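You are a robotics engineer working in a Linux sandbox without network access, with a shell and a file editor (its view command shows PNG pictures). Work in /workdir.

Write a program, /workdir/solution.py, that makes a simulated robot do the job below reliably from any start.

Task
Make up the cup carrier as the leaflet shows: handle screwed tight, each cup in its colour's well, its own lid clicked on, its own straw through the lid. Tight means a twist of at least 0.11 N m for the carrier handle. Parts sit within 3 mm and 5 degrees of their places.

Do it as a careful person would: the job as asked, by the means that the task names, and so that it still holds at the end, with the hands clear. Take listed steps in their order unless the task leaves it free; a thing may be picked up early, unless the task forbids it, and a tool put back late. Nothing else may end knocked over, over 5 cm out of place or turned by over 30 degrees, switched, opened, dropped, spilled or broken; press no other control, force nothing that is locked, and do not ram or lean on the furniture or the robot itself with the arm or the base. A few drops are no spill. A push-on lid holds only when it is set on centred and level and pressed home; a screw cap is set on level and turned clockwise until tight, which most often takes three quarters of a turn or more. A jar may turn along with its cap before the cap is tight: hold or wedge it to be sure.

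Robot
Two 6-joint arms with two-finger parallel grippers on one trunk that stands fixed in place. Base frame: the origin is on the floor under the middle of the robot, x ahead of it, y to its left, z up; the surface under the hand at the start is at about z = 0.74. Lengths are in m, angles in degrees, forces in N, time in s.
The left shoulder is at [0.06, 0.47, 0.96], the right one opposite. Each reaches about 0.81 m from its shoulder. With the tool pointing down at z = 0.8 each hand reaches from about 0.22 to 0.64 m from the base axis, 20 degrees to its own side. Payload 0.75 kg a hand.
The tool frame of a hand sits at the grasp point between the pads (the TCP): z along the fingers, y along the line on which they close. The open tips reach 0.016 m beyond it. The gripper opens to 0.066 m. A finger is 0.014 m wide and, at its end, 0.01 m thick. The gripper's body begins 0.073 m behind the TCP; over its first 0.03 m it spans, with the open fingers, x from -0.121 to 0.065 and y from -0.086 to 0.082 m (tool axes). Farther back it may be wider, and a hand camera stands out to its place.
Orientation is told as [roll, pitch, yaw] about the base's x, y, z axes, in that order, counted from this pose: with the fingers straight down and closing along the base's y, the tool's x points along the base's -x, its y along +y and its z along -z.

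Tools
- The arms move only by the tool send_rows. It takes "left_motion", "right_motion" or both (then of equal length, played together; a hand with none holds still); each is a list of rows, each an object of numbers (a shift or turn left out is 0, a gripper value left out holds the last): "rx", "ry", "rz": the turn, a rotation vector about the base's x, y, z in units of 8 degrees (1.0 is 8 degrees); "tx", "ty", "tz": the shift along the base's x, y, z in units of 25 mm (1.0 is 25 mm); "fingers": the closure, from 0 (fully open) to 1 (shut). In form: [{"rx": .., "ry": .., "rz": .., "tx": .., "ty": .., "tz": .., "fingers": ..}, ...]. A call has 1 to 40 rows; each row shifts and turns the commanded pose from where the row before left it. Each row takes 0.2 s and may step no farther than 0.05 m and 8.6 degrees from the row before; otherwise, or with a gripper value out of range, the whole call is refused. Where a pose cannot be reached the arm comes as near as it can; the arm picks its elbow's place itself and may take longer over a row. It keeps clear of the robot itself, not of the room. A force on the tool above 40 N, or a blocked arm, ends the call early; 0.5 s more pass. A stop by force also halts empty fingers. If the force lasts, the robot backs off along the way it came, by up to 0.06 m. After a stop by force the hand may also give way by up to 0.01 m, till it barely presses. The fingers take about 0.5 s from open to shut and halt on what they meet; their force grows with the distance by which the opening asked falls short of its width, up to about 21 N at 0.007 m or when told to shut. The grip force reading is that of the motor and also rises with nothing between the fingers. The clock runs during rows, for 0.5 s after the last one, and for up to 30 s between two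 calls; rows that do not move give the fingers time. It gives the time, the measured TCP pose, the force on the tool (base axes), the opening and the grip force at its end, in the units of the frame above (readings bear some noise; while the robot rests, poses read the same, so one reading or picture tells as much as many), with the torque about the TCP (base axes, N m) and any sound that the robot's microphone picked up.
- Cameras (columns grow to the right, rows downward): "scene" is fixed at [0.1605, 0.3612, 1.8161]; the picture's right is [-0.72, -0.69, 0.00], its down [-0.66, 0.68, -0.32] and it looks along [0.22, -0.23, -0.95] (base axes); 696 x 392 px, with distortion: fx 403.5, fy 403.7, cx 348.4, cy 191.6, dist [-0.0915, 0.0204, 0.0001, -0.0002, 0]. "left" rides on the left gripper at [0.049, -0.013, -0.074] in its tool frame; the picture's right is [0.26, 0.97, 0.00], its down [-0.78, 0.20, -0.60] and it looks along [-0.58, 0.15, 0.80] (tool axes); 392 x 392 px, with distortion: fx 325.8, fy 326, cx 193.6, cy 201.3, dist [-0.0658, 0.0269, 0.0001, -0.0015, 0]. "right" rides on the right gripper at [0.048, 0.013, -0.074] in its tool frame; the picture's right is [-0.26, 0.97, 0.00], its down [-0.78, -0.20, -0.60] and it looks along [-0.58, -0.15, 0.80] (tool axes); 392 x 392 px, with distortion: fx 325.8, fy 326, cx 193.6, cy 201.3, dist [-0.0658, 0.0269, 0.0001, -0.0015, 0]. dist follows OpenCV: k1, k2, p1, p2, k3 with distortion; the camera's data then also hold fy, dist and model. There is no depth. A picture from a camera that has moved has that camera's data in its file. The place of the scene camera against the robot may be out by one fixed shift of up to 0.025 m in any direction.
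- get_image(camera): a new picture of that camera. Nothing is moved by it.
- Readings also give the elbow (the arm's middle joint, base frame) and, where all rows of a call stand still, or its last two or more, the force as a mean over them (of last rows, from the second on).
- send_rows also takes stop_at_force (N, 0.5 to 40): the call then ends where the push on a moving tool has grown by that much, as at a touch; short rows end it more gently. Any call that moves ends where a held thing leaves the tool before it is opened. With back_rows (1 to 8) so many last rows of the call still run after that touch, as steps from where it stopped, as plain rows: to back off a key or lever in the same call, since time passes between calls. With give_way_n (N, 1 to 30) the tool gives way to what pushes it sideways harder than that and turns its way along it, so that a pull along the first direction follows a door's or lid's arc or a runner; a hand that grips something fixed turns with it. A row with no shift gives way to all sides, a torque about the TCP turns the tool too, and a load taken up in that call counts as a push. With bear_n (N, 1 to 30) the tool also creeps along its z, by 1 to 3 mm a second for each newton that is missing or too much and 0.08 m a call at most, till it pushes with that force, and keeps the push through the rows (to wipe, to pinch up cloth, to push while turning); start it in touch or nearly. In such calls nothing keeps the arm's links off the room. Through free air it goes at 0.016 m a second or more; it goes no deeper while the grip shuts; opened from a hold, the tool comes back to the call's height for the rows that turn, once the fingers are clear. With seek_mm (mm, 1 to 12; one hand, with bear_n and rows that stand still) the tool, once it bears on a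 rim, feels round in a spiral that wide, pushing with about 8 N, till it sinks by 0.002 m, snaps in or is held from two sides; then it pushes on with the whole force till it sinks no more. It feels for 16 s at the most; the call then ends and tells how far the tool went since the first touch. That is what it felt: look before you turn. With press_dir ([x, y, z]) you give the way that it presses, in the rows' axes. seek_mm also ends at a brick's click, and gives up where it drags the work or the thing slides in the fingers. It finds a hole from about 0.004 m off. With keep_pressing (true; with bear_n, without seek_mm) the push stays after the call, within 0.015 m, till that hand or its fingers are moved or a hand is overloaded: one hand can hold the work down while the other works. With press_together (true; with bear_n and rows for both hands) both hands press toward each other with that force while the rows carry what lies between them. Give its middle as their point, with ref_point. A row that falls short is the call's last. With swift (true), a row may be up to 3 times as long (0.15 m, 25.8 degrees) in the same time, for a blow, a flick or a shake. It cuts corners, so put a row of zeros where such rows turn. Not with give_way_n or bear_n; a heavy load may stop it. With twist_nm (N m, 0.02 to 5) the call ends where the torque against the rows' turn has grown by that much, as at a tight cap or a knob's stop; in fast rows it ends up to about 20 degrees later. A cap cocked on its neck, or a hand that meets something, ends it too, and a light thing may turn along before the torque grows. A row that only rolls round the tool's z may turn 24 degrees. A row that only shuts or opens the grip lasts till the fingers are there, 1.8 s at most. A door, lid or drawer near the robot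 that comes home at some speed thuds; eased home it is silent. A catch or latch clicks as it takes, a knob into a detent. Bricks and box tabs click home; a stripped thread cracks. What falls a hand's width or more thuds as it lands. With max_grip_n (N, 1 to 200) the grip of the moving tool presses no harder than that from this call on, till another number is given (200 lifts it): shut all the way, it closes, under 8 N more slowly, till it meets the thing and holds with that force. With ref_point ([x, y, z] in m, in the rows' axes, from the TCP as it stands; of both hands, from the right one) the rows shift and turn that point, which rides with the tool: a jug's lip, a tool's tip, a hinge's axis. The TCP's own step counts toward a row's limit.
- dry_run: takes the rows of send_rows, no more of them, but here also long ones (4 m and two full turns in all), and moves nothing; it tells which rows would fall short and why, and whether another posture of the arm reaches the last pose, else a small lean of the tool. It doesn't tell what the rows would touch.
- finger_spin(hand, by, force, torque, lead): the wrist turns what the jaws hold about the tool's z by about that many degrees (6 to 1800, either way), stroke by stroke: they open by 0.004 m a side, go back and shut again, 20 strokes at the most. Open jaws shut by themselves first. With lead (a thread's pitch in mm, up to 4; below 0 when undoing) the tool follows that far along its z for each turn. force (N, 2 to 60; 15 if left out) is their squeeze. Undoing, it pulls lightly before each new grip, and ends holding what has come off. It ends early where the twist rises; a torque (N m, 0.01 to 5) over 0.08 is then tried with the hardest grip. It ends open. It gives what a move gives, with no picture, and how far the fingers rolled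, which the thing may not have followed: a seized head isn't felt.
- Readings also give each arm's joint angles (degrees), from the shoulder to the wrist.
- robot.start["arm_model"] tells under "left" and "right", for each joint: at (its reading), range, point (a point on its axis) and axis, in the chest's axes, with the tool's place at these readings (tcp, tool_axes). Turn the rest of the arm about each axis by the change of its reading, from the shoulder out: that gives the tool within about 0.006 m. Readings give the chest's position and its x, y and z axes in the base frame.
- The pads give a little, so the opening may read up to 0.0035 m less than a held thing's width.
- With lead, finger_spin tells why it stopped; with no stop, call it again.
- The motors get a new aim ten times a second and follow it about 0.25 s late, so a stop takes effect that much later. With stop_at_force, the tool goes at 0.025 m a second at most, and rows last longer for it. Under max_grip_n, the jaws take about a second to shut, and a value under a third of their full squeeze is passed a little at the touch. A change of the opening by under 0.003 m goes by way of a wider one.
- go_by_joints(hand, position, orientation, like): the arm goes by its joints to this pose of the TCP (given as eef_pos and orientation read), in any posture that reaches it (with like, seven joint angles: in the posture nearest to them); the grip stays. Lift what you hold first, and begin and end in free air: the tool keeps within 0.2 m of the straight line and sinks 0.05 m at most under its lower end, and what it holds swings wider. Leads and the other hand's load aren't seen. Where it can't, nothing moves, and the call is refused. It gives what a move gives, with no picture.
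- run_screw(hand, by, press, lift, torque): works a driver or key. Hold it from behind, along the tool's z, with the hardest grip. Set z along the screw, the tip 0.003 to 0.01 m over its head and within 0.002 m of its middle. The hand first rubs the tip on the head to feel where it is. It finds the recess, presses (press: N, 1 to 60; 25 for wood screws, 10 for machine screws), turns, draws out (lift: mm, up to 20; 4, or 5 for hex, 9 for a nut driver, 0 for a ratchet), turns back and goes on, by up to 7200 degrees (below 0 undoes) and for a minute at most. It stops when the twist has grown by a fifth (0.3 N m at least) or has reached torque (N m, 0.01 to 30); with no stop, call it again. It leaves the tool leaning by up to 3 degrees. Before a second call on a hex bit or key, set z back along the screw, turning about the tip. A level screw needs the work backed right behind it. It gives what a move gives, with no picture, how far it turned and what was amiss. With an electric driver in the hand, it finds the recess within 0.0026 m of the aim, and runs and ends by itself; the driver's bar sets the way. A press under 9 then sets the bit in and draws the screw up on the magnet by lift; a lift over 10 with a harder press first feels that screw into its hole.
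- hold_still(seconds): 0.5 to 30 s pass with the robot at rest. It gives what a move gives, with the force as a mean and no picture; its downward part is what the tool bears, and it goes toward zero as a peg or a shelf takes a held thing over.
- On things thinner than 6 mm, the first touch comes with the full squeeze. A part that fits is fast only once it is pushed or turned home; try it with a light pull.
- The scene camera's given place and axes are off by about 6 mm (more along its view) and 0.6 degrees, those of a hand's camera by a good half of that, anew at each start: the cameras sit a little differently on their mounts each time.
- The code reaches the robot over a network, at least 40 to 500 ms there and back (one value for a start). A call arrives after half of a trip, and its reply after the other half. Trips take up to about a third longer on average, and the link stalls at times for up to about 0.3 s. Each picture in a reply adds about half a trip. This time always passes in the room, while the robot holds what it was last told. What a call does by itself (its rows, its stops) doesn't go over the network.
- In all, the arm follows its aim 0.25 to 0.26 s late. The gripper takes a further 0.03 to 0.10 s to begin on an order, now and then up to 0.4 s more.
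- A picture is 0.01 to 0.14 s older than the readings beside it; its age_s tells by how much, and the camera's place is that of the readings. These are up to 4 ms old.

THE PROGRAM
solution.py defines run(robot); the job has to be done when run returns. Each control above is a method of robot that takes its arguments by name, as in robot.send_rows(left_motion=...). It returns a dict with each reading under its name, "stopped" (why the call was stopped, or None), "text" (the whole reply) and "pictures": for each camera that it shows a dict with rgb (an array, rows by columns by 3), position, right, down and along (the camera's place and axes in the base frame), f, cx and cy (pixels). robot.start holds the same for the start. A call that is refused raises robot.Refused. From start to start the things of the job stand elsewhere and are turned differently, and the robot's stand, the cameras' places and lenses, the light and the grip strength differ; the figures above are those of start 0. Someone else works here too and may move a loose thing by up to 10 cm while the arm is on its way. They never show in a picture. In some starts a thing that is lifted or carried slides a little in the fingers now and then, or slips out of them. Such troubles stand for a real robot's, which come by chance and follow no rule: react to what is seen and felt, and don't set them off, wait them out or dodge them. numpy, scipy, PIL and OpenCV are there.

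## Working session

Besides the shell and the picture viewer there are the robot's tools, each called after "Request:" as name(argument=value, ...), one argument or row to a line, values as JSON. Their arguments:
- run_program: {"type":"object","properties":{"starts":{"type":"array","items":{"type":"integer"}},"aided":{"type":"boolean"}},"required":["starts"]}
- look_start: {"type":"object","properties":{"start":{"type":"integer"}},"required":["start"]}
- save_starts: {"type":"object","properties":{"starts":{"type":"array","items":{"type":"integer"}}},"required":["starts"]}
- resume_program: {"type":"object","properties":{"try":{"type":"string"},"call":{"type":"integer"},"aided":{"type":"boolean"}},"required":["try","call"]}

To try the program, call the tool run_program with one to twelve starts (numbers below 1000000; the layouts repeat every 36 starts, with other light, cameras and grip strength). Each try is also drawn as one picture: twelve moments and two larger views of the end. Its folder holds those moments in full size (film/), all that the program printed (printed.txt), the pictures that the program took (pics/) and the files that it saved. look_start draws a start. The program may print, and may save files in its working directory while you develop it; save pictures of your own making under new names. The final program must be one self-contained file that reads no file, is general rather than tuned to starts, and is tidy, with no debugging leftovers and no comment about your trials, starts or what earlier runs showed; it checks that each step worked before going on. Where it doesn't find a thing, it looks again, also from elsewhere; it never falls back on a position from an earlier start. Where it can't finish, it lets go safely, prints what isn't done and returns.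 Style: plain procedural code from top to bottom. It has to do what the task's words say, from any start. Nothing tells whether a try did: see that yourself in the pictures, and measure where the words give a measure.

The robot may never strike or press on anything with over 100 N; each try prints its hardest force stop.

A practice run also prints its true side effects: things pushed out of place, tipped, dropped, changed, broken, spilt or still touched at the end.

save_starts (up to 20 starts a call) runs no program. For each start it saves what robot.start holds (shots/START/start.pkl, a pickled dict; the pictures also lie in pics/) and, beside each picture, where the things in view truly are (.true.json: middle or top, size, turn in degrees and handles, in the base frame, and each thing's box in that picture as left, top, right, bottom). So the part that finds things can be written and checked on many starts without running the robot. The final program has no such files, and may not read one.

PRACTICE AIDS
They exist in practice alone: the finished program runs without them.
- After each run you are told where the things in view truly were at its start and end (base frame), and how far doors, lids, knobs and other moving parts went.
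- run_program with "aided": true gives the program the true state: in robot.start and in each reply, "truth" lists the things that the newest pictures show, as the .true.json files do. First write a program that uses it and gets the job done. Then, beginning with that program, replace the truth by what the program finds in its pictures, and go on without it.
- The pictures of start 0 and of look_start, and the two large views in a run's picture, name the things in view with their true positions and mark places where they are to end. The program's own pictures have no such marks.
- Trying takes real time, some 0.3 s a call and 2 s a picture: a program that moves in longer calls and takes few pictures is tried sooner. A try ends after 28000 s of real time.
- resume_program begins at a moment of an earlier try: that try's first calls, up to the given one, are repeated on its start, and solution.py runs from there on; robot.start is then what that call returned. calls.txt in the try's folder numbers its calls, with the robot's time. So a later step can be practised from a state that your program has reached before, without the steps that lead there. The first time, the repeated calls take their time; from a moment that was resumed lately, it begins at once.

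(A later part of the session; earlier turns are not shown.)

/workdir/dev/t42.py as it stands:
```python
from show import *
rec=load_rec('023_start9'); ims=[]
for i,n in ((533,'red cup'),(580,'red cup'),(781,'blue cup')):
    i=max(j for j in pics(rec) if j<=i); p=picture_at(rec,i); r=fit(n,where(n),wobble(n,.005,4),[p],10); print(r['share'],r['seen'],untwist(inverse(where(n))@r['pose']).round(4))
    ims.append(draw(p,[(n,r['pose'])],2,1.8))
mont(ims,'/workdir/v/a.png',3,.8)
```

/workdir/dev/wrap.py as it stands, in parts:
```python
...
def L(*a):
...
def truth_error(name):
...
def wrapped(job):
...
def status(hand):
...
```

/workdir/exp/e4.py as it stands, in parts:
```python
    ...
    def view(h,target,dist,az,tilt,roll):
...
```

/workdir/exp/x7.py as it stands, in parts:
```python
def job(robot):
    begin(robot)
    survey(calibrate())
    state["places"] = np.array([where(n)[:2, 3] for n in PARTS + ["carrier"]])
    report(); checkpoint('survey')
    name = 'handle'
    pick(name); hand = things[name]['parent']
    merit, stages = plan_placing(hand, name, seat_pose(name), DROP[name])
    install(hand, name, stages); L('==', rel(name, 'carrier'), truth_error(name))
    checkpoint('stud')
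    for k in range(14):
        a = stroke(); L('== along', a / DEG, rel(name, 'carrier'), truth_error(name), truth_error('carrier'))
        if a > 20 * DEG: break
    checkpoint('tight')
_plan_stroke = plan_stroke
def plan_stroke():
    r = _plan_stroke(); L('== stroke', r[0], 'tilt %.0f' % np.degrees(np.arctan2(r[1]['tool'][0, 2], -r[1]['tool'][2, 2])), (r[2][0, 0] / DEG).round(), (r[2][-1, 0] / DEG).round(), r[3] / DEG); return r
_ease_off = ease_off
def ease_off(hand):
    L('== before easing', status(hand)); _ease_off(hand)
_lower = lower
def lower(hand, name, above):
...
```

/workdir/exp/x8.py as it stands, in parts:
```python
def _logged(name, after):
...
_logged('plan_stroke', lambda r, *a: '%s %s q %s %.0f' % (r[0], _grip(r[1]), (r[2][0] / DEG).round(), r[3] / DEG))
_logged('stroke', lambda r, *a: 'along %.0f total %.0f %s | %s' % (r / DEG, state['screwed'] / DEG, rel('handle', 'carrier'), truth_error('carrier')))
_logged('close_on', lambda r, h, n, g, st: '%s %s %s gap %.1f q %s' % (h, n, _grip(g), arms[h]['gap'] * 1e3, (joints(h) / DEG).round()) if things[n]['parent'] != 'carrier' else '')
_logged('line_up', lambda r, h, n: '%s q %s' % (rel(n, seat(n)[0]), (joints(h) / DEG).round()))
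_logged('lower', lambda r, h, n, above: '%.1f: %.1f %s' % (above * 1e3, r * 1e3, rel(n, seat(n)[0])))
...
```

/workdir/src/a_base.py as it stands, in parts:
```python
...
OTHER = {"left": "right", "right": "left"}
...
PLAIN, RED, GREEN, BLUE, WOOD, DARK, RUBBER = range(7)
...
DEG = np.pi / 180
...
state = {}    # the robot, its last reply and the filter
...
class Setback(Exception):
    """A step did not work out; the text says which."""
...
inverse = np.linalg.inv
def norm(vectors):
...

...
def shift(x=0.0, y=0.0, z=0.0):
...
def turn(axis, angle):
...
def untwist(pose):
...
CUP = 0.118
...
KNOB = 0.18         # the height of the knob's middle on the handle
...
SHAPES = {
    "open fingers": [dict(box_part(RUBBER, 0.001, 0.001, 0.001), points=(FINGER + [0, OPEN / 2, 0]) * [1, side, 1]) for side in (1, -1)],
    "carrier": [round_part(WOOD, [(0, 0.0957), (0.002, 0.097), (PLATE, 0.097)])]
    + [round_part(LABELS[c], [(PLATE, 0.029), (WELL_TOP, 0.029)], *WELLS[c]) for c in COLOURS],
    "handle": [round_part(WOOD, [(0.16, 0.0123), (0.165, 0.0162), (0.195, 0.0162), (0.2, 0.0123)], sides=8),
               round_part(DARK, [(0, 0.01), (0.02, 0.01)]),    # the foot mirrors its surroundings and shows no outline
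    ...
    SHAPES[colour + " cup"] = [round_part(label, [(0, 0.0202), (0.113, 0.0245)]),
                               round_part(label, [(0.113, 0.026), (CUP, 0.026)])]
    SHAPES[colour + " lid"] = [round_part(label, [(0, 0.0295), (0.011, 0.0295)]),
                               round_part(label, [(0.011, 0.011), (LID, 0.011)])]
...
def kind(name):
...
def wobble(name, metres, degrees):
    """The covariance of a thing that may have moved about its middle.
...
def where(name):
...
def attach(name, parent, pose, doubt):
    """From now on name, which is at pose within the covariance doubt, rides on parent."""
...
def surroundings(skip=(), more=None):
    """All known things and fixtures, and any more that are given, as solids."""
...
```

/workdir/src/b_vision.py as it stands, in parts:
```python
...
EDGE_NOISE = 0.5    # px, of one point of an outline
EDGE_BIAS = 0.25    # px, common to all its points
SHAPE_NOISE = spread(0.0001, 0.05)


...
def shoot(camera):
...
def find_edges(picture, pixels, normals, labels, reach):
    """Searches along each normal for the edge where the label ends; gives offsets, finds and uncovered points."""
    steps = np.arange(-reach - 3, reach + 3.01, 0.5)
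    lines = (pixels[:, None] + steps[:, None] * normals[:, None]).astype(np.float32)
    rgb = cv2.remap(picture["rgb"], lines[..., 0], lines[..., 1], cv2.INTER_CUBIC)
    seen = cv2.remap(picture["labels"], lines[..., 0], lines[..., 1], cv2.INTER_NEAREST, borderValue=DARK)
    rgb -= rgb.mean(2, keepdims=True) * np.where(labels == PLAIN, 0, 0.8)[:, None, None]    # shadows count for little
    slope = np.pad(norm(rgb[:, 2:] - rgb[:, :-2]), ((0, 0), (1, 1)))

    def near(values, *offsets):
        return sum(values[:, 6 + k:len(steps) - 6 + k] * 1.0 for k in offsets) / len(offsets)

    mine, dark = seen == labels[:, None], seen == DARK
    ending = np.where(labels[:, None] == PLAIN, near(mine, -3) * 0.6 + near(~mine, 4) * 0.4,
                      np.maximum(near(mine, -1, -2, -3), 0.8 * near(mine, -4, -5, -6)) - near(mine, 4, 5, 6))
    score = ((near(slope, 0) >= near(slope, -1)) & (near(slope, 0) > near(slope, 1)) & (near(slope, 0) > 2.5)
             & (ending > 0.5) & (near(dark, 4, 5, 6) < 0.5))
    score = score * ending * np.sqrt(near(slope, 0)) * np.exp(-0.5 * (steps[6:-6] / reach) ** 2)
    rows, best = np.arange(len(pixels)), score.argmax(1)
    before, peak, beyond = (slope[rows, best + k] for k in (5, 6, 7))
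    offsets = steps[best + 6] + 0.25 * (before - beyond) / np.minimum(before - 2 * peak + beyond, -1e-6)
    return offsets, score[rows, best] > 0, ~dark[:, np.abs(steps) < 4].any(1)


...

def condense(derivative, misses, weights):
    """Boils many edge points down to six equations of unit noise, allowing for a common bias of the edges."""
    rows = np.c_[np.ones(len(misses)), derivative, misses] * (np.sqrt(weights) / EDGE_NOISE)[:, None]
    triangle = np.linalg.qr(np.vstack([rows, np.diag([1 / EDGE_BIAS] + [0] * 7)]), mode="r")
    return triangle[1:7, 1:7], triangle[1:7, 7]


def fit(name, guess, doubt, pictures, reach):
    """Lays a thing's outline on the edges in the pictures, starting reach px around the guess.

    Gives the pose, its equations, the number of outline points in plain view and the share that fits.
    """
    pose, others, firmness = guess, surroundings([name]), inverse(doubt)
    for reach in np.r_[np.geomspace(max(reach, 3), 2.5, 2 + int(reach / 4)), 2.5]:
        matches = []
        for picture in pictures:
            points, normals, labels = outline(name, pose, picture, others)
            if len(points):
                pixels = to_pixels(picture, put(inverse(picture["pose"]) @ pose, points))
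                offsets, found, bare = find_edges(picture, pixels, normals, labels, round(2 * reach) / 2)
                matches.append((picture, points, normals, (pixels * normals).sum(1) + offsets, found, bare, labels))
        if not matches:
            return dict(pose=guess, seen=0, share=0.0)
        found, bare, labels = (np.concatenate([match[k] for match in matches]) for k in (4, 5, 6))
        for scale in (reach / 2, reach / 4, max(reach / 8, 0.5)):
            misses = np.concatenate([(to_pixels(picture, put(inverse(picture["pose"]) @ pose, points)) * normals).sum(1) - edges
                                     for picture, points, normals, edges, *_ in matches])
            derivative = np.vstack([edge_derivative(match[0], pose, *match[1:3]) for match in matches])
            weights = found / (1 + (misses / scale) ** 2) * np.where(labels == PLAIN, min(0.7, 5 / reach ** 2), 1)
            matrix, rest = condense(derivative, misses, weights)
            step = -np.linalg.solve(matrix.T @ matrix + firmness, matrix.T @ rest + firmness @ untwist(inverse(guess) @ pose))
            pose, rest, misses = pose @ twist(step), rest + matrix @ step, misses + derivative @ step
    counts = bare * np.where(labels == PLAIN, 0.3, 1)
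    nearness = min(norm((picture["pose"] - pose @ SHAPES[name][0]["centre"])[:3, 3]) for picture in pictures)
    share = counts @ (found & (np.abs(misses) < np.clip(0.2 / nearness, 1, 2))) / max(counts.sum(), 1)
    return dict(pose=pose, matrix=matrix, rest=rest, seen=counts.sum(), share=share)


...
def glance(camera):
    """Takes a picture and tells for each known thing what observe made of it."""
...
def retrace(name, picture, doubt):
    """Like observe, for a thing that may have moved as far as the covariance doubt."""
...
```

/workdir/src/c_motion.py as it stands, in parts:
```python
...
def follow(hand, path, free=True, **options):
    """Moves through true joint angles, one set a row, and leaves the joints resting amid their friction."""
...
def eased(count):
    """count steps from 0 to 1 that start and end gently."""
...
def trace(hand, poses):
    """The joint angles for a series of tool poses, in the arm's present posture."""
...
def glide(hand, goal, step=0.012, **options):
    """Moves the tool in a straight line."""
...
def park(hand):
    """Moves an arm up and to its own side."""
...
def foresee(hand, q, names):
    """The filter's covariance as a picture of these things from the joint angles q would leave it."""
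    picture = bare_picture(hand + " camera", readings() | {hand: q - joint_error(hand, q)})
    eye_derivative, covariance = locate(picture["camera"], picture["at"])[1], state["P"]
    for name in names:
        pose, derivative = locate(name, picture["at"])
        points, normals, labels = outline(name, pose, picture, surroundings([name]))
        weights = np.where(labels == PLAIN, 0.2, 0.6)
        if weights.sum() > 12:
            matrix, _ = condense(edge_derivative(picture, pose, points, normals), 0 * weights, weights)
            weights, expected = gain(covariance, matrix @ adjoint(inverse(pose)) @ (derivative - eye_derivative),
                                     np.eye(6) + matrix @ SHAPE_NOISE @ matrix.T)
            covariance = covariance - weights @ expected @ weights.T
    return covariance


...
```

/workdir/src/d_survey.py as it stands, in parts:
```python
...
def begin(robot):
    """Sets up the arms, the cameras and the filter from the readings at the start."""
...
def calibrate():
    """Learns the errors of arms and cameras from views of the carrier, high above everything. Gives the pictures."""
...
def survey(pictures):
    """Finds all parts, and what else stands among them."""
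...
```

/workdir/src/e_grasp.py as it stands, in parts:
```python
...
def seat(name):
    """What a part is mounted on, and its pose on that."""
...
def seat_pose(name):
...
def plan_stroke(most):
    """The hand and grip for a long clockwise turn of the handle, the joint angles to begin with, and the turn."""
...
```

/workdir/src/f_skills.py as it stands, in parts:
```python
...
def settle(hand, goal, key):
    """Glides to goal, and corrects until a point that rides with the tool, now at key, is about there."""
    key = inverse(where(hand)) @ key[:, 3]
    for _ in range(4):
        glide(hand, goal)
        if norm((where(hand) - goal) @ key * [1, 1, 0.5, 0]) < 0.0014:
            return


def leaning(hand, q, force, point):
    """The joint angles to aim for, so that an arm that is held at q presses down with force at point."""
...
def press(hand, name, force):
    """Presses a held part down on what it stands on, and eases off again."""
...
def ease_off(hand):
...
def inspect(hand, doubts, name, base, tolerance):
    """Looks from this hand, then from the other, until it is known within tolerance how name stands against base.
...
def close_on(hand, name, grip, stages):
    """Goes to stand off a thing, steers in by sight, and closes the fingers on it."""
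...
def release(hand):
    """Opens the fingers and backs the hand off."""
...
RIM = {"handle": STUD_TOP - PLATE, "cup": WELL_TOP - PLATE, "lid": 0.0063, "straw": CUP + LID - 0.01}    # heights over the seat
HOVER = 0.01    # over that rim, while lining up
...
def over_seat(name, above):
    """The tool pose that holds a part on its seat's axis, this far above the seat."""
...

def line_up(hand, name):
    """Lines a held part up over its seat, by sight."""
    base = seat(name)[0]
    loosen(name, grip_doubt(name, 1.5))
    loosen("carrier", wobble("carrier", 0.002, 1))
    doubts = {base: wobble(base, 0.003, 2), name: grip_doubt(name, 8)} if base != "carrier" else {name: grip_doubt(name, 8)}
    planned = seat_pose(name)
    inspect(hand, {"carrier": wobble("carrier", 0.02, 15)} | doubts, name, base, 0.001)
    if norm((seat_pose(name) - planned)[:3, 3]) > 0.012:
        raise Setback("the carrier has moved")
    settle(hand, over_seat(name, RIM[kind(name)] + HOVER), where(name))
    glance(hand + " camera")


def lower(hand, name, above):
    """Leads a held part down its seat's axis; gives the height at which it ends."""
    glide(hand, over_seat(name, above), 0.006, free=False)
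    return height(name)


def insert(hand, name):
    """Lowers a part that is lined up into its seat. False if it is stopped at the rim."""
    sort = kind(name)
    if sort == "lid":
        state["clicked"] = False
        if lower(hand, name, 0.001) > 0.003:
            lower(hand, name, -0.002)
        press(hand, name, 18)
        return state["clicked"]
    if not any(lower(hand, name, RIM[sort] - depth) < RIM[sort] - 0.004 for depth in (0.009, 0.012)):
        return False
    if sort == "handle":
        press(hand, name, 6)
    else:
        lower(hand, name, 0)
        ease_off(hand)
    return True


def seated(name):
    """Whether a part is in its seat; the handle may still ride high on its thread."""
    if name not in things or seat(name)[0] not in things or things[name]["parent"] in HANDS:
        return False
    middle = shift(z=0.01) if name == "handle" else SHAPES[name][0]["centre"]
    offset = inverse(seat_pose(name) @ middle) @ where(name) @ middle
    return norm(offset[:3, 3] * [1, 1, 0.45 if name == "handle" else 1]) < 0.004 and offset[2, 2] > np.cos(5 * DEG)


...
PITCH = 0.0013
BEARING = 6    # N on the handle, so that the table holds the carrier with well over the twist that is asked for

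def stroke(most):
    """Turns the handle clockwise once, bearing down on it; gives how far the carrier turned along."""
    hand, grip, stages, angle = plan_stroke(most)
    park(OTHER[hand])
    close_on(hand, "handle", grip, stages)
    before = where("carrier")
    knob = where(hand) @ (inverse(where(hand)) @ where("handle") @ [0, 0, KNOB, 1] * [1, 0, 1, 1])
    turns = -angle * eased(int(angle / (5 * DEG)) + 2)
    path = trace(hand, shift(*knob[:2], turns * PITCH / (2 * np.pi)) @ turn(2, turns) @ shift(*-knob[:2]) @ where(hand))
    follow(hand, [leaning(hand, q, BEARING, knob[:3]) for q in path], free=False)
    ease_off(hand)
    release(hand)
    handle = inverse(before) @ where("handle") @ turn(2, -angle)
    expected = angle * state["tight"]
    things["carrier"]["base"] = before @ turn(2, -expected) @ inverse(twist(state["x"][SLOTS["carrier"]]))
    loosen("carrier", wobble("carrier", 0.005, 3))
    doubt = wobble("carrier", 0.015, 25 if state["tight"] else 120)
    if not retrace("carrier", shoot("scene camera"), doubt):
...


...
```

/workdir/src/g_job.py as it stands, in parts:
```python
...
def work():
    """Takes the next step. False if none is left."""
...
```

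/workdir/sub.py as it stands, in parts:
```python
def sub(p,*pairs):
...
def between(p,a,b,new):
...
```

```bash
cd /workdir
python3 - <<'E'
from sub import *
sub('src/a_base.py','[(0.113, 0.026), (CUP, 0.026)]','[(0.113, 0.0252), (0.1155, 0.026), (CUP, 0.0252)]','[(0, 0.0295), (0.011, 0.0295)]','[(0, 0.0289), (0.005, 0.0294), (0.011, 0.029)]')
sub('src/b_vision.py','EDGE_BIAS = 0.25    # px, common to all its points\n','EDGE_BIAS = 0.25    # px, common to all its points\nSIZE_BIAS = 0.00025\n',
'''    """Searches along each normal for the edge where the label ends; gives offsets, finds and uncovered points."""''',
'''    """Searches along each normal for the edge where the label ends; gives offsets, finds and how much each point counts.

    Points that the robot covers do not count, and those where sheen washes the colour out count less.
    """''',
'''    return offsets, score[rows, best] > 0, ~dark[:, np.abs(steps) < 4].any(1)
''','''    found, inner = score[rows, best] > 0, (pixels - 9 * normals)[:, None].astype(np.float32)
    washed = ~found & ~mine[:, -1] & (cv2.remap(picture["labels"], inner, None, cv2.INTER_NEAREST)[:, 0] == labels)
    return offsets, found, ~dark[:, np.abs(steps) < 4].any(1) * np.where(washed | (labels == PLAIN), 0.3, 1)
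''','''def condense(derivative, misses, weights):''','''def nearness(name, pose, pictures):
    return min(norm((picture["pose"] - pose @ SHAPES[name][0]["centre"])[:3, 3]) for picture in pictures)


def condense(derivative, misses, weights, distance):''',
'''np.diag([1 / EDGE_BIAS] + [0] * 7)]), mode="r")''','''np.diag([1 / bias] + [0] * 7)]), mode="r")''',
'''    triangle = np.linalg.qr(''','''    bias = np.hypot(EDGE_BIAS, SIZE_BIAS * state["lenses"]["left camera"]["focal"][0] / distance)
    triangle = np.linalg.qr(''',
'''    pose, others, firmness = guess, surroundings([name]), inverse(doubt)
''','''    pose, others, firmness = guess, surroundings([name]), inverse(doubt)
    distance = nearness(name, guess, pictures) if pictures else 1
''','found, bare = find_edges','found, counts = find_edges','found, bare, labels))','found, counts, labels))','found, bare, labels = (','found, counts, labels = (',
'condense(derivative, misses, weights)\n            step','condense(derivative, misses, weights, distance)\n            step',
'''    counts = bare * np.where(labels == PLAIN, 0.3, 1)
    nearness = min(norm((picture["pose"] - pose @ SHAPES[name][0]["centre"])[:3, 3]) for picture in pictures)
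''','','0.2 / nearness','0.2 / distance')
sub('src/c_motion.py','0 * weights, weights)','0 * weights, weights, nearness(name, pose, [picture]))')
between('src/f_skills.py','    settle(hand, over_seat(name, RIM','def lower','''

def hover(hand, name):
    """Brings a held part right over its seat."""
    for _ in range(2):
        settle(hand, over_seat(name, RIM[kind(name)] + HOVER), where(name))
        glance(hand + " camera")
        if norm((inverse(seat_pose(name)) @ where(name))[:2, 3]) < 0.0016:
            return


''')
sub('src/f_skills.py','''def line_up(hand, name):
    """Lines a held part up over its seat, by sight."""''','''def take_aim(hand, name):
    """Finds out how a held part stands to its seat."""''',
'''    for _ in range(4):
        line_up(hand, name)
''','''    for attempt in range(6):
        if attempt % 2 == 0:
            take_aim(hand, name)
        hover(hand, name)
''','''    return norm(offset[:3, 3] * [1, 1, 0.45 if name == "handle" else 1]) < 0.004 and offset[2, 2] > np.cos(5 * DEG)''',
'''    return norm(offset[:2, 3]) < 0.004 and abs(offset[2, 3]) < (0.01 if name == "handle" else 0.004) and offset[2, 2] > np.cos(5 * DEG)''',
'''        if lower(hand, name, 0.001) > 0.003:
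            lower(hand, name, -0.002)
        press(hand, name, 18)
        return state["clicked"]
''','''        if any(lower(hand, name, above) < 0.0045 for above in (0.001, -0.001)):
            press(hand, name, 18)
        return state["clicked"]
''')
between('src/f_skills.py','def stroke',None,'''def twirl(hand, angle, force, **options):
    """Turns the knob clockwise, bearing down on it with force; gives the reason if that was stopped."""
    knob = where(hand) @ (inverse(where(hand)) @ where("handle") @ [0, 0, KNOB, 1] * [1, 0, 1, 1])
    turns = -angle * eased(int(angle / (5 * DEG)) + 2)
    sinking = 0 if state["tight"] else turns * PITCH / (2 * np.pi)
    path = trace(hand, shift(*knob[:2], sinking) @ turn(2, turns) @ shift(*-knob[:2]) @ where(hand))
    return follow(hand, [leaning(hand, q, force, knob[:3]) for q in path], free=False, **options)


def clockwise(before, after, about):
    """The clockwise turn from one pose to another that lies nearest to about."""
    turned = -untwist(after @ inverse(before))[5]
    return (turned - about + np.pi) % (2 * np.pi) + about - np.pi


def stroke(most):
    """Turns the handle clockwise once; gives how far the hand turned and how far the carrier did.

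    Until the handle is tight the hand bears down on it; after that it lifts the carrier off the table.
    """
    hand, grip, stages, angle = plan_stroke(most)
    park(OTHER[hand])
    close_on(hand, "handle", grip, stages)
    start, before = where(hand), where("carrier")
    if state["tight"]:
        glide(hand, shift(z=0.012) @ start, free=False)
        twirl(hand, angle, 0)
        glide(hand, shift(z=(start - where(hand))[2, 3]) @ where(hand), 0.006, free=False)
    else:
        twirl(hand, angle, BEARING, twist_nm=0.2)
    angle = clockwise(start, where(hand), angle / 2)
    ease_off(hand)
    release(hand)
    handle = inverse(before) @ where("handle") @ turn(2, -angle)
    attach("carrier", None, before @ turn(2, -angle * state["tight"]), wobble("carrier", 0.005, 4))
    doubt = wobble("carrier", 0.012, 25)
    if not any(retrace("carrier", shoot(camera), doubt) for camera in (hand + " camera", "scene camera")):
        inspect(hand, {"carrier": wobble("carrier", 0.02, 60)}, "carrier", None, 1)
    along = clockwise(before, where("carrier"), angle / 2)
    attach("handle", "carrier", where("carrier") @ turn(2, along) @ handle, wobble("handle", 0.001, 0.5))
    return angle, along


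def screw_tight():
    for _ in range(20):
        angle, along = stroke(max(100 * DEG, min(300 * DEG, 1100 * DEG - state["screwed"])))
        state["screwed"] += angle - along
        if state["screwed"] > 900 * DEG and (along > 6 * DEG or angle < 30 * DEG):
            state["tight"] = True
            return
    raise Setback("the handle does not come tight")


def turn_carrier(angle):
    for _ in range(8):
        if angle > 20 * DEG:
            angle -= stroke(angle)[1]
''')
sub('exp/x8.py',"_logged('line_up'","_logged('hover'","""'along %.0f total %.0f %s | %s' % (r / DEG,""","""'hand %.0f along %.0f total %.0f %s | %s' % (r[0] / DEG, r[1] / DEG,""")
open('/workdir/exp/x9.py','w').write('''
def job(robot):
    begin(robot); survey(calibrate())
    while not state['tight']: work()
    for rise, force in ((0.012, 0), (0, 0), (0, 3), (0.012, 0), (0, 0)):
        hand, grip, stages, angle = plan_stroke(60 * DEG); park(OTHER[hand]); close_on(hand, 'handle', grip, stages)
        start, before = where(hand), where('carrier')
        L('== probe', rise, force, status(hand))
        if rise: glide(hand, shift(z=rise) @ start, free=False)
        for k in range(3):
            attach('carrier', None, where(hand) @ inverse(start) @ before, wobble('carrier', .004, 4))
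            s = twirl(hand, angle / 3, force, twist_nm=3); L('==   ', status(hand), 'z %.1f' % (1e3 * (where(hand) - start)[2, 3]))
            if s: break
        if rise: glide(hand, shift(z=(start - where(hand))[2, 3]) @ where(hand), 0.006, free=False)
        attach('carrier', None, before @ turn(2, -angle * .8), wobble('carrier', .004, 4))
        ease_off(hand); release(hand)
        inspect(hand, {'carrier': wobble('carrier', 0.02, 40)}, 'carrier', None, 1)
        L('== probed: along %.0f of %.0f' % (clockwise(before, where('carrier'), 0) / DEG, angle / DEG), truth_error('carrier'))
    turn_carrier(120 * DEG)
run = wrapped(job)
''')
E
python3 build.py; cd dev; python3 t42.py; cd ..; python3 build.py dev/wrap.py exp/x8.py exp/x9.py
```

```text
0.4038179148311307 136.2 [-0.     -0.0006  0.0004  0.0038 -0.0003  0.0054]
0.9635036496350365 137.0 [-0.0008 -0.0012  0.0001 -0.008   0.0105 -0.063 ]
0.8919270833333334 153.6 [-0.0037  0.0005  0.0028  0.0063  0.0175  0.0081]
```

Request:
run_program(
  starts=[26,20],
  aided=true,
)

```text
start 26: the program ran to its end; ended at 521 s after 218 calls; force stops 0; side effects: none; picture: runs/024_start26/film.png
truly, at the start (base frame, m): cup carrier middle [0.365, 0.119, 0.763], turned -78.0 degrees; juice cup middle [0.479, 0.346, 0.807], turned -167.0 degrees; cup straw middle [0.435, -0.13, 0.835], turned -90.0 degrees; juice cup middle [0.496, 0.539, 0.807], turned 141.0 degrees; cup straw middle [0.525, -0.065, 0.835], turned -90.0 degrees; juice cup middle [0.388, 0.51, 0.807], turned 161.0 degrees; cup straw middle [0.435, -0.06, 0.835], turned -90.0 degrees; carrier handle middle [0.423, -0.169, 0.848], turned -59.0 degrees; cup lid middle [0.307, 0.309, 0.759], turned 132.0 degrees; cup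 lid middle [0.3, -0.101, 0.759], turned -123.0 degrees; cup lid middle [0.362, -0.271, 0.756], turned -40.0 degrees; lid board middle [0.425, -0.135, 0.764], turned -90.0 degrees; cup board middle [0.412, 0.412, 0.744], turned -83.0 degrees; carrier leaflet middle [0.717, 0.169, 0.873], turned -89.0 degrees
truly, at the end (base frame, m): cup carrier middle [0.357, 0.122, 0.763], turned -86.0 degrees; juice cup middle [0.479, 0.346, 0.807], turned -167.0 degrees; cup straw middle [0.435, -0.13, 0.835], turned -90.0 degrees; juice cup middle [0.496, 0.539, 0.807], turned 141.0 degrees; cup straw middle [0.525, -0.065, 0.835], turned -90.0 degrees; juice cup middle [0.388, 0.51, 0.807], turned 161.0 degrees; cup straw middle [0.435, -0.06, 0.835], turned -90.0 degrees; carrier handle middle [0.357, 0.122, 0.854], turned -147.0 degrees; cup lid middle [0.307, 0.309, 0.759], turned 132.0 degrees; cup board middle [0.412, 0.412, 0.744], turned -83.0 degrees; lid board middle [0.425, -0.135, 0.764], turned -90.0 degrees; carrier leaflet middle [0.717, 0.169, 0.873], turned -89.0 degrees
):
  File "solution.py", line 2006, in run
    try: job(_Robot(robot))
         ~~~^^^^^^^^^^^^^^^
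  File "solution.py", line 2066, in job
    hand, grip, stages, angle = plan_stroke(60 * DEG); park(OTHER[hand]); close_on(hand, 'handle', grip, stages)
                                                                          ~~~~~~~~^^^^^^^^^^^^^^^^^^^^^^^^^^^^^^
  File "solution.py", line 2034, in g
    try: r = f(*a, **k)
             ~^^^^^^^^^
  File "solution.py", line 1579, in close_on
    raise Setback(f"the {name} is not where it was")
<run_path>.Setback: the handle is not where it was

start 20: the program ran to its end; ended at 715 s after 298 calls; force stops 0; side effects: none; picture: runs/024_start20/film.png
truly, at the start (base frame, m): cup carrier middle [0.483, 0.096, 0.763], turned -79.0 degrees; juice cup middle [0.479, 0.436, 0.807], turned -117.0 degrees; cup straw middle [0.488, -0.175, 0.835], turned -92.0 degrees; juice cup middle [0.697, 0.362, 0.799], turned 128.0 degrees; cup straw middle [0.58, -0.113, 0.835], turned -92.0 degrees; juice cup middle [0.509, 0.33, 0.807], turned -163.0 degrees; cup straw middle [0.491, -0.105, 0.835], turned -92.0 degrees; carrier handle middle [0.518, -0.237, 0.848], turned 35.0 degrees; cup lid middle [0.389, 0.268, 0.759], turned 70.0 degrees; cup lid middle [0.346, -0.116, 0.759], turned -115.0 degrees; cup lid middle [0.577, -0.334, 0.751], turned 3.0 degrees; lid board middle [0.478, -0.18, 0.764], turned -92.0 degrees; cup board middle [0.473, 0.353, 0.744], turned -90.0 degrees
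truly, at the end (base frame, m): cup carrier middle [0.487, 0.159, 0.763], turned -85.0 degrees; juice cup middle [0.482, 0.459, 0.807], turned -113.0 degrees; cup straw middle [0.488, -0.175, 0.835], turned -92.0 degrees; juice cup middle [0.697, 0.362, 0.799], turned 128.0 degrees; cup straw middle [0.58, -0.113, 0.835], turned -92.0 degrees; juice cup middle [0.519, 0.354, 0.807], turned -159.0 degrees; cup straw middle [0.491, -0.105, 0.835], turned -92.0 degrees; carrier handle middle [0.487, 0.159, 0.854], turned 148.0 degrees; cup lid middle [0.405, 0.286, 0.759], turned 74.0 degrees; cup lid middle [0.346, -0.116, 0.759], turned -115.0 degrees; cup lid middle [0.577, -0.334, 0.751], turned 3.0 degrees; cup board middle [0.481, 0.376, 0.744], turned -86.0 degrees; carrier leaflet middle [0.764, 0.057, 0.873], turned -90.0 degrees; lid board middle [0.478, -0.18, 0.764], turned -92.0 degrees
```

```bash
cd /workdir; grep "==\|HEARD\|STOP\|ARMPRESS" runs/024_start20/log.txt | cut -c1-190 | tail -80
```

```text
[57 164s] == survey missing []
[57 164s] == plan_step 0 handle
[65 192s] == close_on right handle h181 t-60 gap 30.8 q [ 47.  37.  78. -61.  81. -66.]
[75 224s] == hover handle in carrier: [ 1.1 -0.1 35.1] tilt 0.3 q [ 47.  46.  57.  48.  29. 123.]
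[76 226s] == lower 5.5: 5.9 handle in carrier: [ 0.8 -0.  19.4] tilt 0.2
[78 229s] == press 5.7 handle in carrier: [ 0.2  0.5 19.2] tilt 0.3
[85 244s] == install DONE handle in carrier: [ 0.7 -0.6 20.3] tilt 0.4 | [488.9  96.5 861.3] err [5.9 0.5 3.3] tilt 0.2/0 yaw 153.0 age 0
[85 244s] == plan_stroke left h180 t30 q [-51.  41.  53.  30.  81. -84.] 135
[96 277s] STOP stopped in row 24 (left hand): the torque grew by the amount asked; the commanded pose is now the measured one
[100 283s] == stroke hand 108 along 0 total 0 handle in carrier: [-0.8  0.6 19.1] tilt 0.6 | [490.5  98.3 763.7] err [7.5 2.3 0.7] tilt 0.3/0 yaw -79.0 age 0
[100 283s] == plan_stroke left h180 t30 q [-51.  38.  60.  30.  74. -79.] 120
[113 310s] == stroke hand 121 along 1 total 108 handle in carrier: [-0.9  1.2 18. ] tilt 0.6 | [490.8  97.5 763.5] err [7.8 1.5 0.5] tilt 0.3/0 yaw -79.0 age 0
[113 310s] == plan_stroke left h180 t30 q [-51.  42.  53.  30.  81. -85.] 135
[123 331s] STOP stopped in row 24 (left hand): the torque grew by the amount asked; the commanded pose is now the measured one
[127 336s] == stroke hand 113 along 4 total 228 handle in carrier: [-1.   0.7 17.7] tilt 0.6 | [486.5  95.  763.7] err [ 3.5 -1.   0.7] tilt 0.3/0 yaw -79.0 age 8
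[127 337s] == plan_stroke left h180 t30 q [-50.  34.  67.  29.  67. -71.] 120
[142 364s] == stroke hand 121 along 0 total 336 handle in carrier: [-1.1  1.  16.9] tilt 0.7 | [487.2  93.9 763.6] err [8.2 0.9 0.6] tilt 0.3/0 yaw -82.0 age 0
[142 364s] == plan_stroke left h180 t30 q [-51.  39.  58.  30.  76. -81.] 135
[155 393s] == stroke hand 136 along 0 total 457 handle in carrier: [-0.4 -0.3 16.8] tilt 0.3 | [486.5  94.6 763.7] err [7.5 1.6 0.7] tilt 0.3/0 yaw -82.0 age 0
[155 393s] == plan_stroke left h180 t30 q [-51.  39.  58.  30.  76. -81.] 135
[167 420s] == stroke hand 135 along 1 total 592 handle in carrier: [-0.8  0.5 16.2] tilt 0.5 | [486.4  94.3 763.6] err [7.4 1.3 0.6] tilt 0.4/0 yaw -82.0 age 0
[167 420s] == plan_stroke left h180 t30 q [-51.  38.  60.  30.  75. -79.] 135
[179 444s] == stroke hand 136 along 2 total 727 handle in carrier: [-1.4  2.2 15.4] tilt 1.0 | [482.9  93.6 763.6] err [5.9 1.6 0.6] tilt 0.4/0 yaw -84.0 age 0
[179 444s] == plan_stroke left h180 t30 q [-51.  38.  61.  30.  74. -80.] 135
[193 477s] == stroke hand 135 along 1 total 862 handle in carrier: [-1.1  1.4 15. ] tilt 0.8 | [484.8  92.8 763.6] err [7.8 0.8 0.6] tilt 0.4/0 yaw -84.0 age 0
[193 477s] == plan_stroke left h180 t30 q [-51.  38.  61.  30.  73. -78.] 103
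[201 500s] STOP stopped in row 21 (left hand): the torque grew by the amount asked; the commanded pose is now the measured one
[205 505s] == stroke hand 95 along 21 total 997 handle in carrier: [-2.2  1.8 14.5] tilt 1.2 | [492.4 105.8 763.2] err [8.4 1.8 0.2] tilt 0.4/0 yaw -104.0 age 0
[205 506s] == plan_stroke left h180 t30 q [-42.  25.  83.  10.  43. -18.] 60
[215 519s] == probe 0.012 0 left gap 29.1 grip 32.7 F [-2.2, 1.8, 0.3] T [-0.29, 0.23, -0.17]
[217 523s] ==    left gap 29.2 grip 33.3 F [4.1, -3.1, 0.3] T [0.25, 0.18, 0.15] z 0.1
[218 526s] ==    left gap 29.2 grip 32.8 F [-3.9, 4.2, 0.0] T [-0.2, -0.46, 0.17] z 0.2
[219 529s] ==    left gap 29.2 grip 33.3 F [-2.6, 1.5, -0.2] T [-0.12, -0.39, 0.21] z 0.1
[224 535s] == probed: along 55 of 60 [501.4 124.5 763.2] err [5.4 1.5 0.2] tilt 0.4/0 yaw -159.0 age 0
[224 535s] == plan_stroke left h180 t30 q [-46.  30.  75.  27.  58. -63.] 60
[231 546s] == probe 0 0 left gap 29.2 grip 33.3 F [-2.8, 2.9, 0.7] T [-0.26, -0.32, -0.24]
[232 548s] ==    left gap 29.4 grip 33.0 F [-0.6, 0.8, 1.0] T [0.45, 0.09, 0.39] z -0.1
[233 551s] ==    left gap 29.4 grip 32.6 F [-0.5, 1.6, 0.6] T [0.54, -0.46, 0.39] z -0.1
[234 554s] ==    left gap 29.6 grip 33.4 F [-4.5, 2.9, -0.4] T [0.02, -0.56, 0.26] z 0.1
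[238 559s] == probed: along 54 of 60 [510.5 140.2 763.1] err [6.5 1.2 0.1] tilt 0.4/0 yaw 147.0 age 0
[238 559s] == plan_stroke left h180 t30 q [-42.  27.  79.  23.  52. -50.] 60
[245 569s] == probe 0 3 left gap 28.8 grip 33.0 F [5.5, -6.7, 3.6] T [0.31, 0.4, 0.2]
[246 572s] ==    left gap 30.5 grip 32.2 F [-6.7, 3.3, 6.1] T [0.56, -0.22, 0.54] z 0.5
[247 574s] ==    left gap 31.3 grip 33.1 F [-3.3, -0.2, 1.0] T [-0.22, -0.1, 0.11] z -0.6
[248 577s] ==    left gap 29.1 grip 32.9 F [1.4, -3.2, 3.3] T [0.48, -0.09, 0.27] z -0.4
[252 583s] == probed: along 13 of 60 [502.8 143.6 763.2] err [7.8 1.6 0.2] tilt 0.5/0 yaw 134.0 age 0
[252 583s] == plan_stroke left h180 t15 q [-38.  32.  68.   6.  67. -24.] 60
[259 592s] == probe 0.012 0 left gap 29.2 grip 33.0 F [2.0, -0.2, 0.2] T [-0.27, -0.17, -0.05]
[261 597s] ==    left gap 29.2 grip 33.6 F [-2.6, 0.3, -3.6] T [0.17, -0.24, 0.47] z 1.0
[262 600s] ==    left gap 29.3 grip 32.4 F [2.5, -1.0, -0.7] T [0.17, -0.12, 0.29] z 0.8
[263 602s] ==    left gap 29.2 grip 33.1 F [3.7, -2.4, -1.3] T [0.01, -0.52, 0.52] z 0.9
[268 609s] == probed: along 51 of 60 [494.7 148.1 763.7] err [5.7 1.1 0.7] tilt 0.2/0 yaw 83.0 age 0
[268 609s] == plan_stroke left h180 t15 q [-38.  29.  72.   4.  64. -17.] 60
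[277 620s] == probe 0 0 left gap 28.9 grip 32.8 F [4.2, -2.3, 4.0] T [0.45, 0.52, 0.04]
[278 623s] ==    left gap 29.1 grip 33.1 F [0.8, -0.5, 1.7] T [0.23, -0.12, 0.33] z 0.4
[279 626s] ==    left gap 29.3 grip 33.2 F [-2.8, 1.1, -0.1] T [0.24, -0.56, 0.62] z 0.7
[280 629s] ==    left gap 29.3 grip 32.7 F [-1.3, 0.9, -0.3] T [0.05, -0.59, 0.5] z 1.1
[284 634s] == probed: along 49 of 60 [499.3 157.2 763.6] err [6.3 1.2 0.6] tilt 0.3/0 yaw 34.0 age 0
[284 634s] == plan_stroke left h180 t30 q [-45.  29.  76.  30.  64. -75.] 120
[298 659s] == stroke hand 120 along 119 total 1070 handle in carrier: [-0.2  0.1 14.1] tilt 0.3 | [494.  159.9 763.3] err [7.  0.9 0.3] tilt 0.1/0 yaw -85.0 age 0
```

```bash
cd /workdir; wc -l src/*.py; cat exp/x9.py; cat exp/x8.py
```

```text
  360 src/a_base.py
  396 src/b_vision.py
  330 src/c_motion.py
  204 src/d_survey.py
  200 src/e_grasp.py
  304 src/f_skills.py
  149 src/g_job.py
 1943 total

def job(robot):
    begin(robot); survey(calibrate())
    while not state['tight']: work()
    for rise, force in ((0.012, 0), (0, 0), (0, 3), (0.012, 0), (0, 0)):
        hand, grip, stages, angle = plan_stroke(60 * DEG); park(OTHER[hand]); close_on(hand, 'handle', grip, stages)
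        start, before = where(hand), where('carrier')
        L('== probe', rise, force, status(hand))
        if rise: glide(hand, shift(z=rise) @ start, free=False)
        for k in range(3):
            attach('carrier', None, where(hand) @ inverse(start) @ before, wobble('carrier', .004, 4))
            s = twirl(hand, angle / 3, force, twist_nm=3); L('==   ', status(hand), 'z %.1f' % (1e3 * (where(hand) - start)[2, 3]))
            if s: break
        if rise: glide(hand, shift(z=(start - where(hand))[2, 3]) @ where(hand), 0.006, free=False)
        attach('carrier', None, before @ turn(2, -angle * .8), wobble('carrier', .004, 4))
        ease_off(hand); release(hand)
        inspect(hand, {'carrier': wobble('carrier', 0.02, 40)}, 'carrier', None, 1)
        L('== probed: along %.0f of %.0f' % (clockwise(before, where('carrier'), 0) / DEG, angle / DEG), truth_error('carrier'))
    turn_carrier(120 * DEG)
run = wrapped(job)
def _logged(name, after):
    f = globals()[name]
    def g(*a, **k):
        try: r = f(*a, **k)
        except Setback as e:
            if not getattr(e, 'told', 0): L('== SETBACK in', name, e); e.told = 1
            raise
        s = after(r, *a)
        if s: L('==', name, s)
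        return r
    globals()[name] = g
def _grip(g): return 'h%.0f t%.0f' % (1e3 * put(g['tool'], np.array([[.003, 0, .006]]))[0, 2], np.degrees(np.arctan2(g['tool'][0, 2], -g['tool'][2, 2])))
_logged('survey', lambda r, *a: (report(), checkpoint('survey')) and 'missing %s' % [n for n in PARTS if n not in things])
_logged('plan_step', lambda r, *a: '%.0f %s' % (r[0] / DEG, r[1]))
_logged('plan_stroke', lambda r, *a: '%s %s q %s %.0f' % (r[0], _grip(r[1]), (r[2][0] / DEG).round(), r[3] / DEG))
_logged('stroke', lambda r, *a: 'hand %.0f along %.0f total %.0f %s | %s' % (r[0] / DEG, r[1] / DEG, state['screwed'] / DEG, rel('handle', 'carrier'), truth_error('carrier')))
_logged('close_on', lambda r, h, n, g, st: '%s %s %s gap %.1f q %s' % (h, n, _grip(g), arms[h]['gap'] * 1e3, (joints(h) / DEG).round()) if things[n]['parent'] != 'carrier' else '')
_logged('hover', lambda r, h, n: '%s q %s' % (rel(n, seat(n)[0]), (joints(h) / DEG).round()))
_logged('lower', lambda r, h, n, above: '%.1f: %.1f %s' % (above * 1e3, r * 1e3, rel(n, seat(n)[0])))
_logged('press', lambda r, h, n, f: '%.1f %s' % (height(n) * 1e3, rel(n, seat(n)[0])))
_logged('install', lambda r, h, n, st: 'DONE %s | %s' % (rel(n, seat(n)[0]), truth_error(n)))
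_logged('put_down', lambda r, h, n, st: truth_error(n))
_logged('hand_over', lambda r, h, n, *a: truth_error(n))
_logged('look_again', lambda r, *a: report() or 'missing %s done %d' % ([n for n in PARTS if n not in things], len(state['done'])))
_logged('forget', lambda r, n: n)
for _n in ('work', 'free_hand', 'pick'): _logged(_n, lambda *a: '')
_ease_off = ease_off
def ease_off(hand):
    L('=  before easing', status(hand)); _ease_off(hand)
run = wrapped(run)
```

```bash
cd /workdir; grep "==\|HEARD\|STOP\|ARMPRESS" runs/024_start26/log.txt | cut -c1-190 | tail -60
```

```text
[57 166s] == survey missing []
[57 167s] == plan_step 0 handle
[64 190s] == close_on right handle h181 t-45 gap 30.4 q [22. 26. 90. 47. 73. 70.]
[80 237s] == hover handle in carrier: [ 0.4  3.7 37.6] tilt 0.9 q [  68.   40.   60.  -26.   42. -141.]
[81 240s] == lower 5.5: 4.5 handle in carrier: [-0.4  1.4 18. ] tilt 0.5
[83 244s] == press 4.5 handle in carrier: [ 0.6 -0.2 18. ] tilt 0.5
[90 255s] == install DONE handle in carrier: [-0.9 -0.4 17.7] tilt 0.1 | [368.3 117.5 859.1] err [ 5.3 -1.5  1.1] tilt 0.3/0 yaw -125.0 age 0
[90 255s] == plan_stroke left h180 t0 q [ -49.   23.   79.    0.   77. -127.] 270
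[104 291s] == stroke hand 270 along 1 total 0 handle in carrier: [-0.9 -0.6 17.3] tilt 0.3 | [367.7 115.7 763.5] err [ 5.7 -2.3  0.5] tilt 0.2/0 yaw -78.0 age 0
[104 292s] == plan_stroke left h180 t0 q [ -49.   23.   80.   -0.   77. -126.] 270
[120 329s] == stroke hand 269 along -0 total 269 handle in carrier: [-0.3  0.6 17.1] tilt 0.2 | [367.6 116.2 763.5] err [ 5.6 -1.8  0.5] tilt 0.3/0 yaw -78.0 age 0
[120 329s] == plan_stroke left h180 t0 q [ -49.   23.   80.    0.   77. -128.] 270
[135 363s] STOP stopped in row 40 (left hand): the torque grew by the amount asked; the commanded pose is now the measured one
[139 369s] == stroke hand 194 along 1 total 539 handle in carrier: [ 0.4  0.1 16.1] tilt 0.1 | [366.9 116.6 763.4] err [ 6.9 -3.4  0.4] tilt 0.3/0 yaw -78.0 age 0
[139 369s] == plan_stroke left h180 t0 q [ -49.   23.   80.    0.   77. -113.] 255
[154 392s] STOP stopped in row 9 (left hand): the torque grew by the amount asked; the commanded pose is now the measured one
[158 397s] == stroke hand 32 along 0 total 733 handle in carrier: [ 0.9 -0.2 15.1] tilt 0.4 | [364.3 118.6 763.6] err [ 4.3 -1.4  0.6] tilt 0.3/0 yaw -78.0 age 0
[158 397s] == plan_stroke left h180 t0 q [ -49.   23.   82.   -0.   76. -126.] 270
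[167 412s] STOP stopped in row 13 (left hand): the torque grew by the amount asked; the commanded pose is now the measured one
[171 416s] == stroke hand 48 along 0 total 764 handle in carrier: [ 0.1  0.3 14.7] tilt 0.1 | [364.6 118.6 763.6] err [ 4.6 -1.4  0.6] tilt 0.3/0 yaw -78.0 age 0
[171 416s] == plan_stroke left h180 t0 q [ -49.   23.   81.   -0.   76. -124.] 270
[183 431s] STOP stopped in row 11 (left hand): the torque grew by the amount asked; the commanded pose is now the measured one
[187 435s] == stroke hand 37 along -0 total 812 handle in carrier: [ 0.5 -0.  14.4] tilt 0.3 | [364.5 119.2 763.6] err [ 4.5 -0.8  0.6] tilt 0.3/0 yaw -78.0 age 0
[187 436s] == plan_stroke left h180 t0 q [ -49.   22.   82.   -0.   75. -131.] 250
[202 469s] == stroke hand 248 along 2 total 850 handle in carrier: [-0.3  0.4 15. ] tilt 0.3 | [368.9 118.8 763.6] err [ 5.9 -3.2  0.6] tilt 0.3/0 yaw -80.0 age 0
[202 469s] == plan_stroke left h180 t0 q [ -48.   24.   80.    0.   76. -108.] 100
[210 484s] STOP stopped in row 5 (left hand): the torque grew by the amount asked; the commanded pose is now the measured one
[214 489s] == stroke hand 7 along 5 total 1096 handle in carrier: [ 0.1  0.3 14.1] tilt 0.1 | [361.6 119.8 763.6] err [ 4.6 -2.2  0.6] tilt 0.3/0 yaw -86.0 age 0
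[214 489s] == plan_stroke left h180 t-15 q [ -45.   15.   95.  -11.   58. -138.] 60
[218 494s] == SETBACK in close_on the handle is not where it was
```

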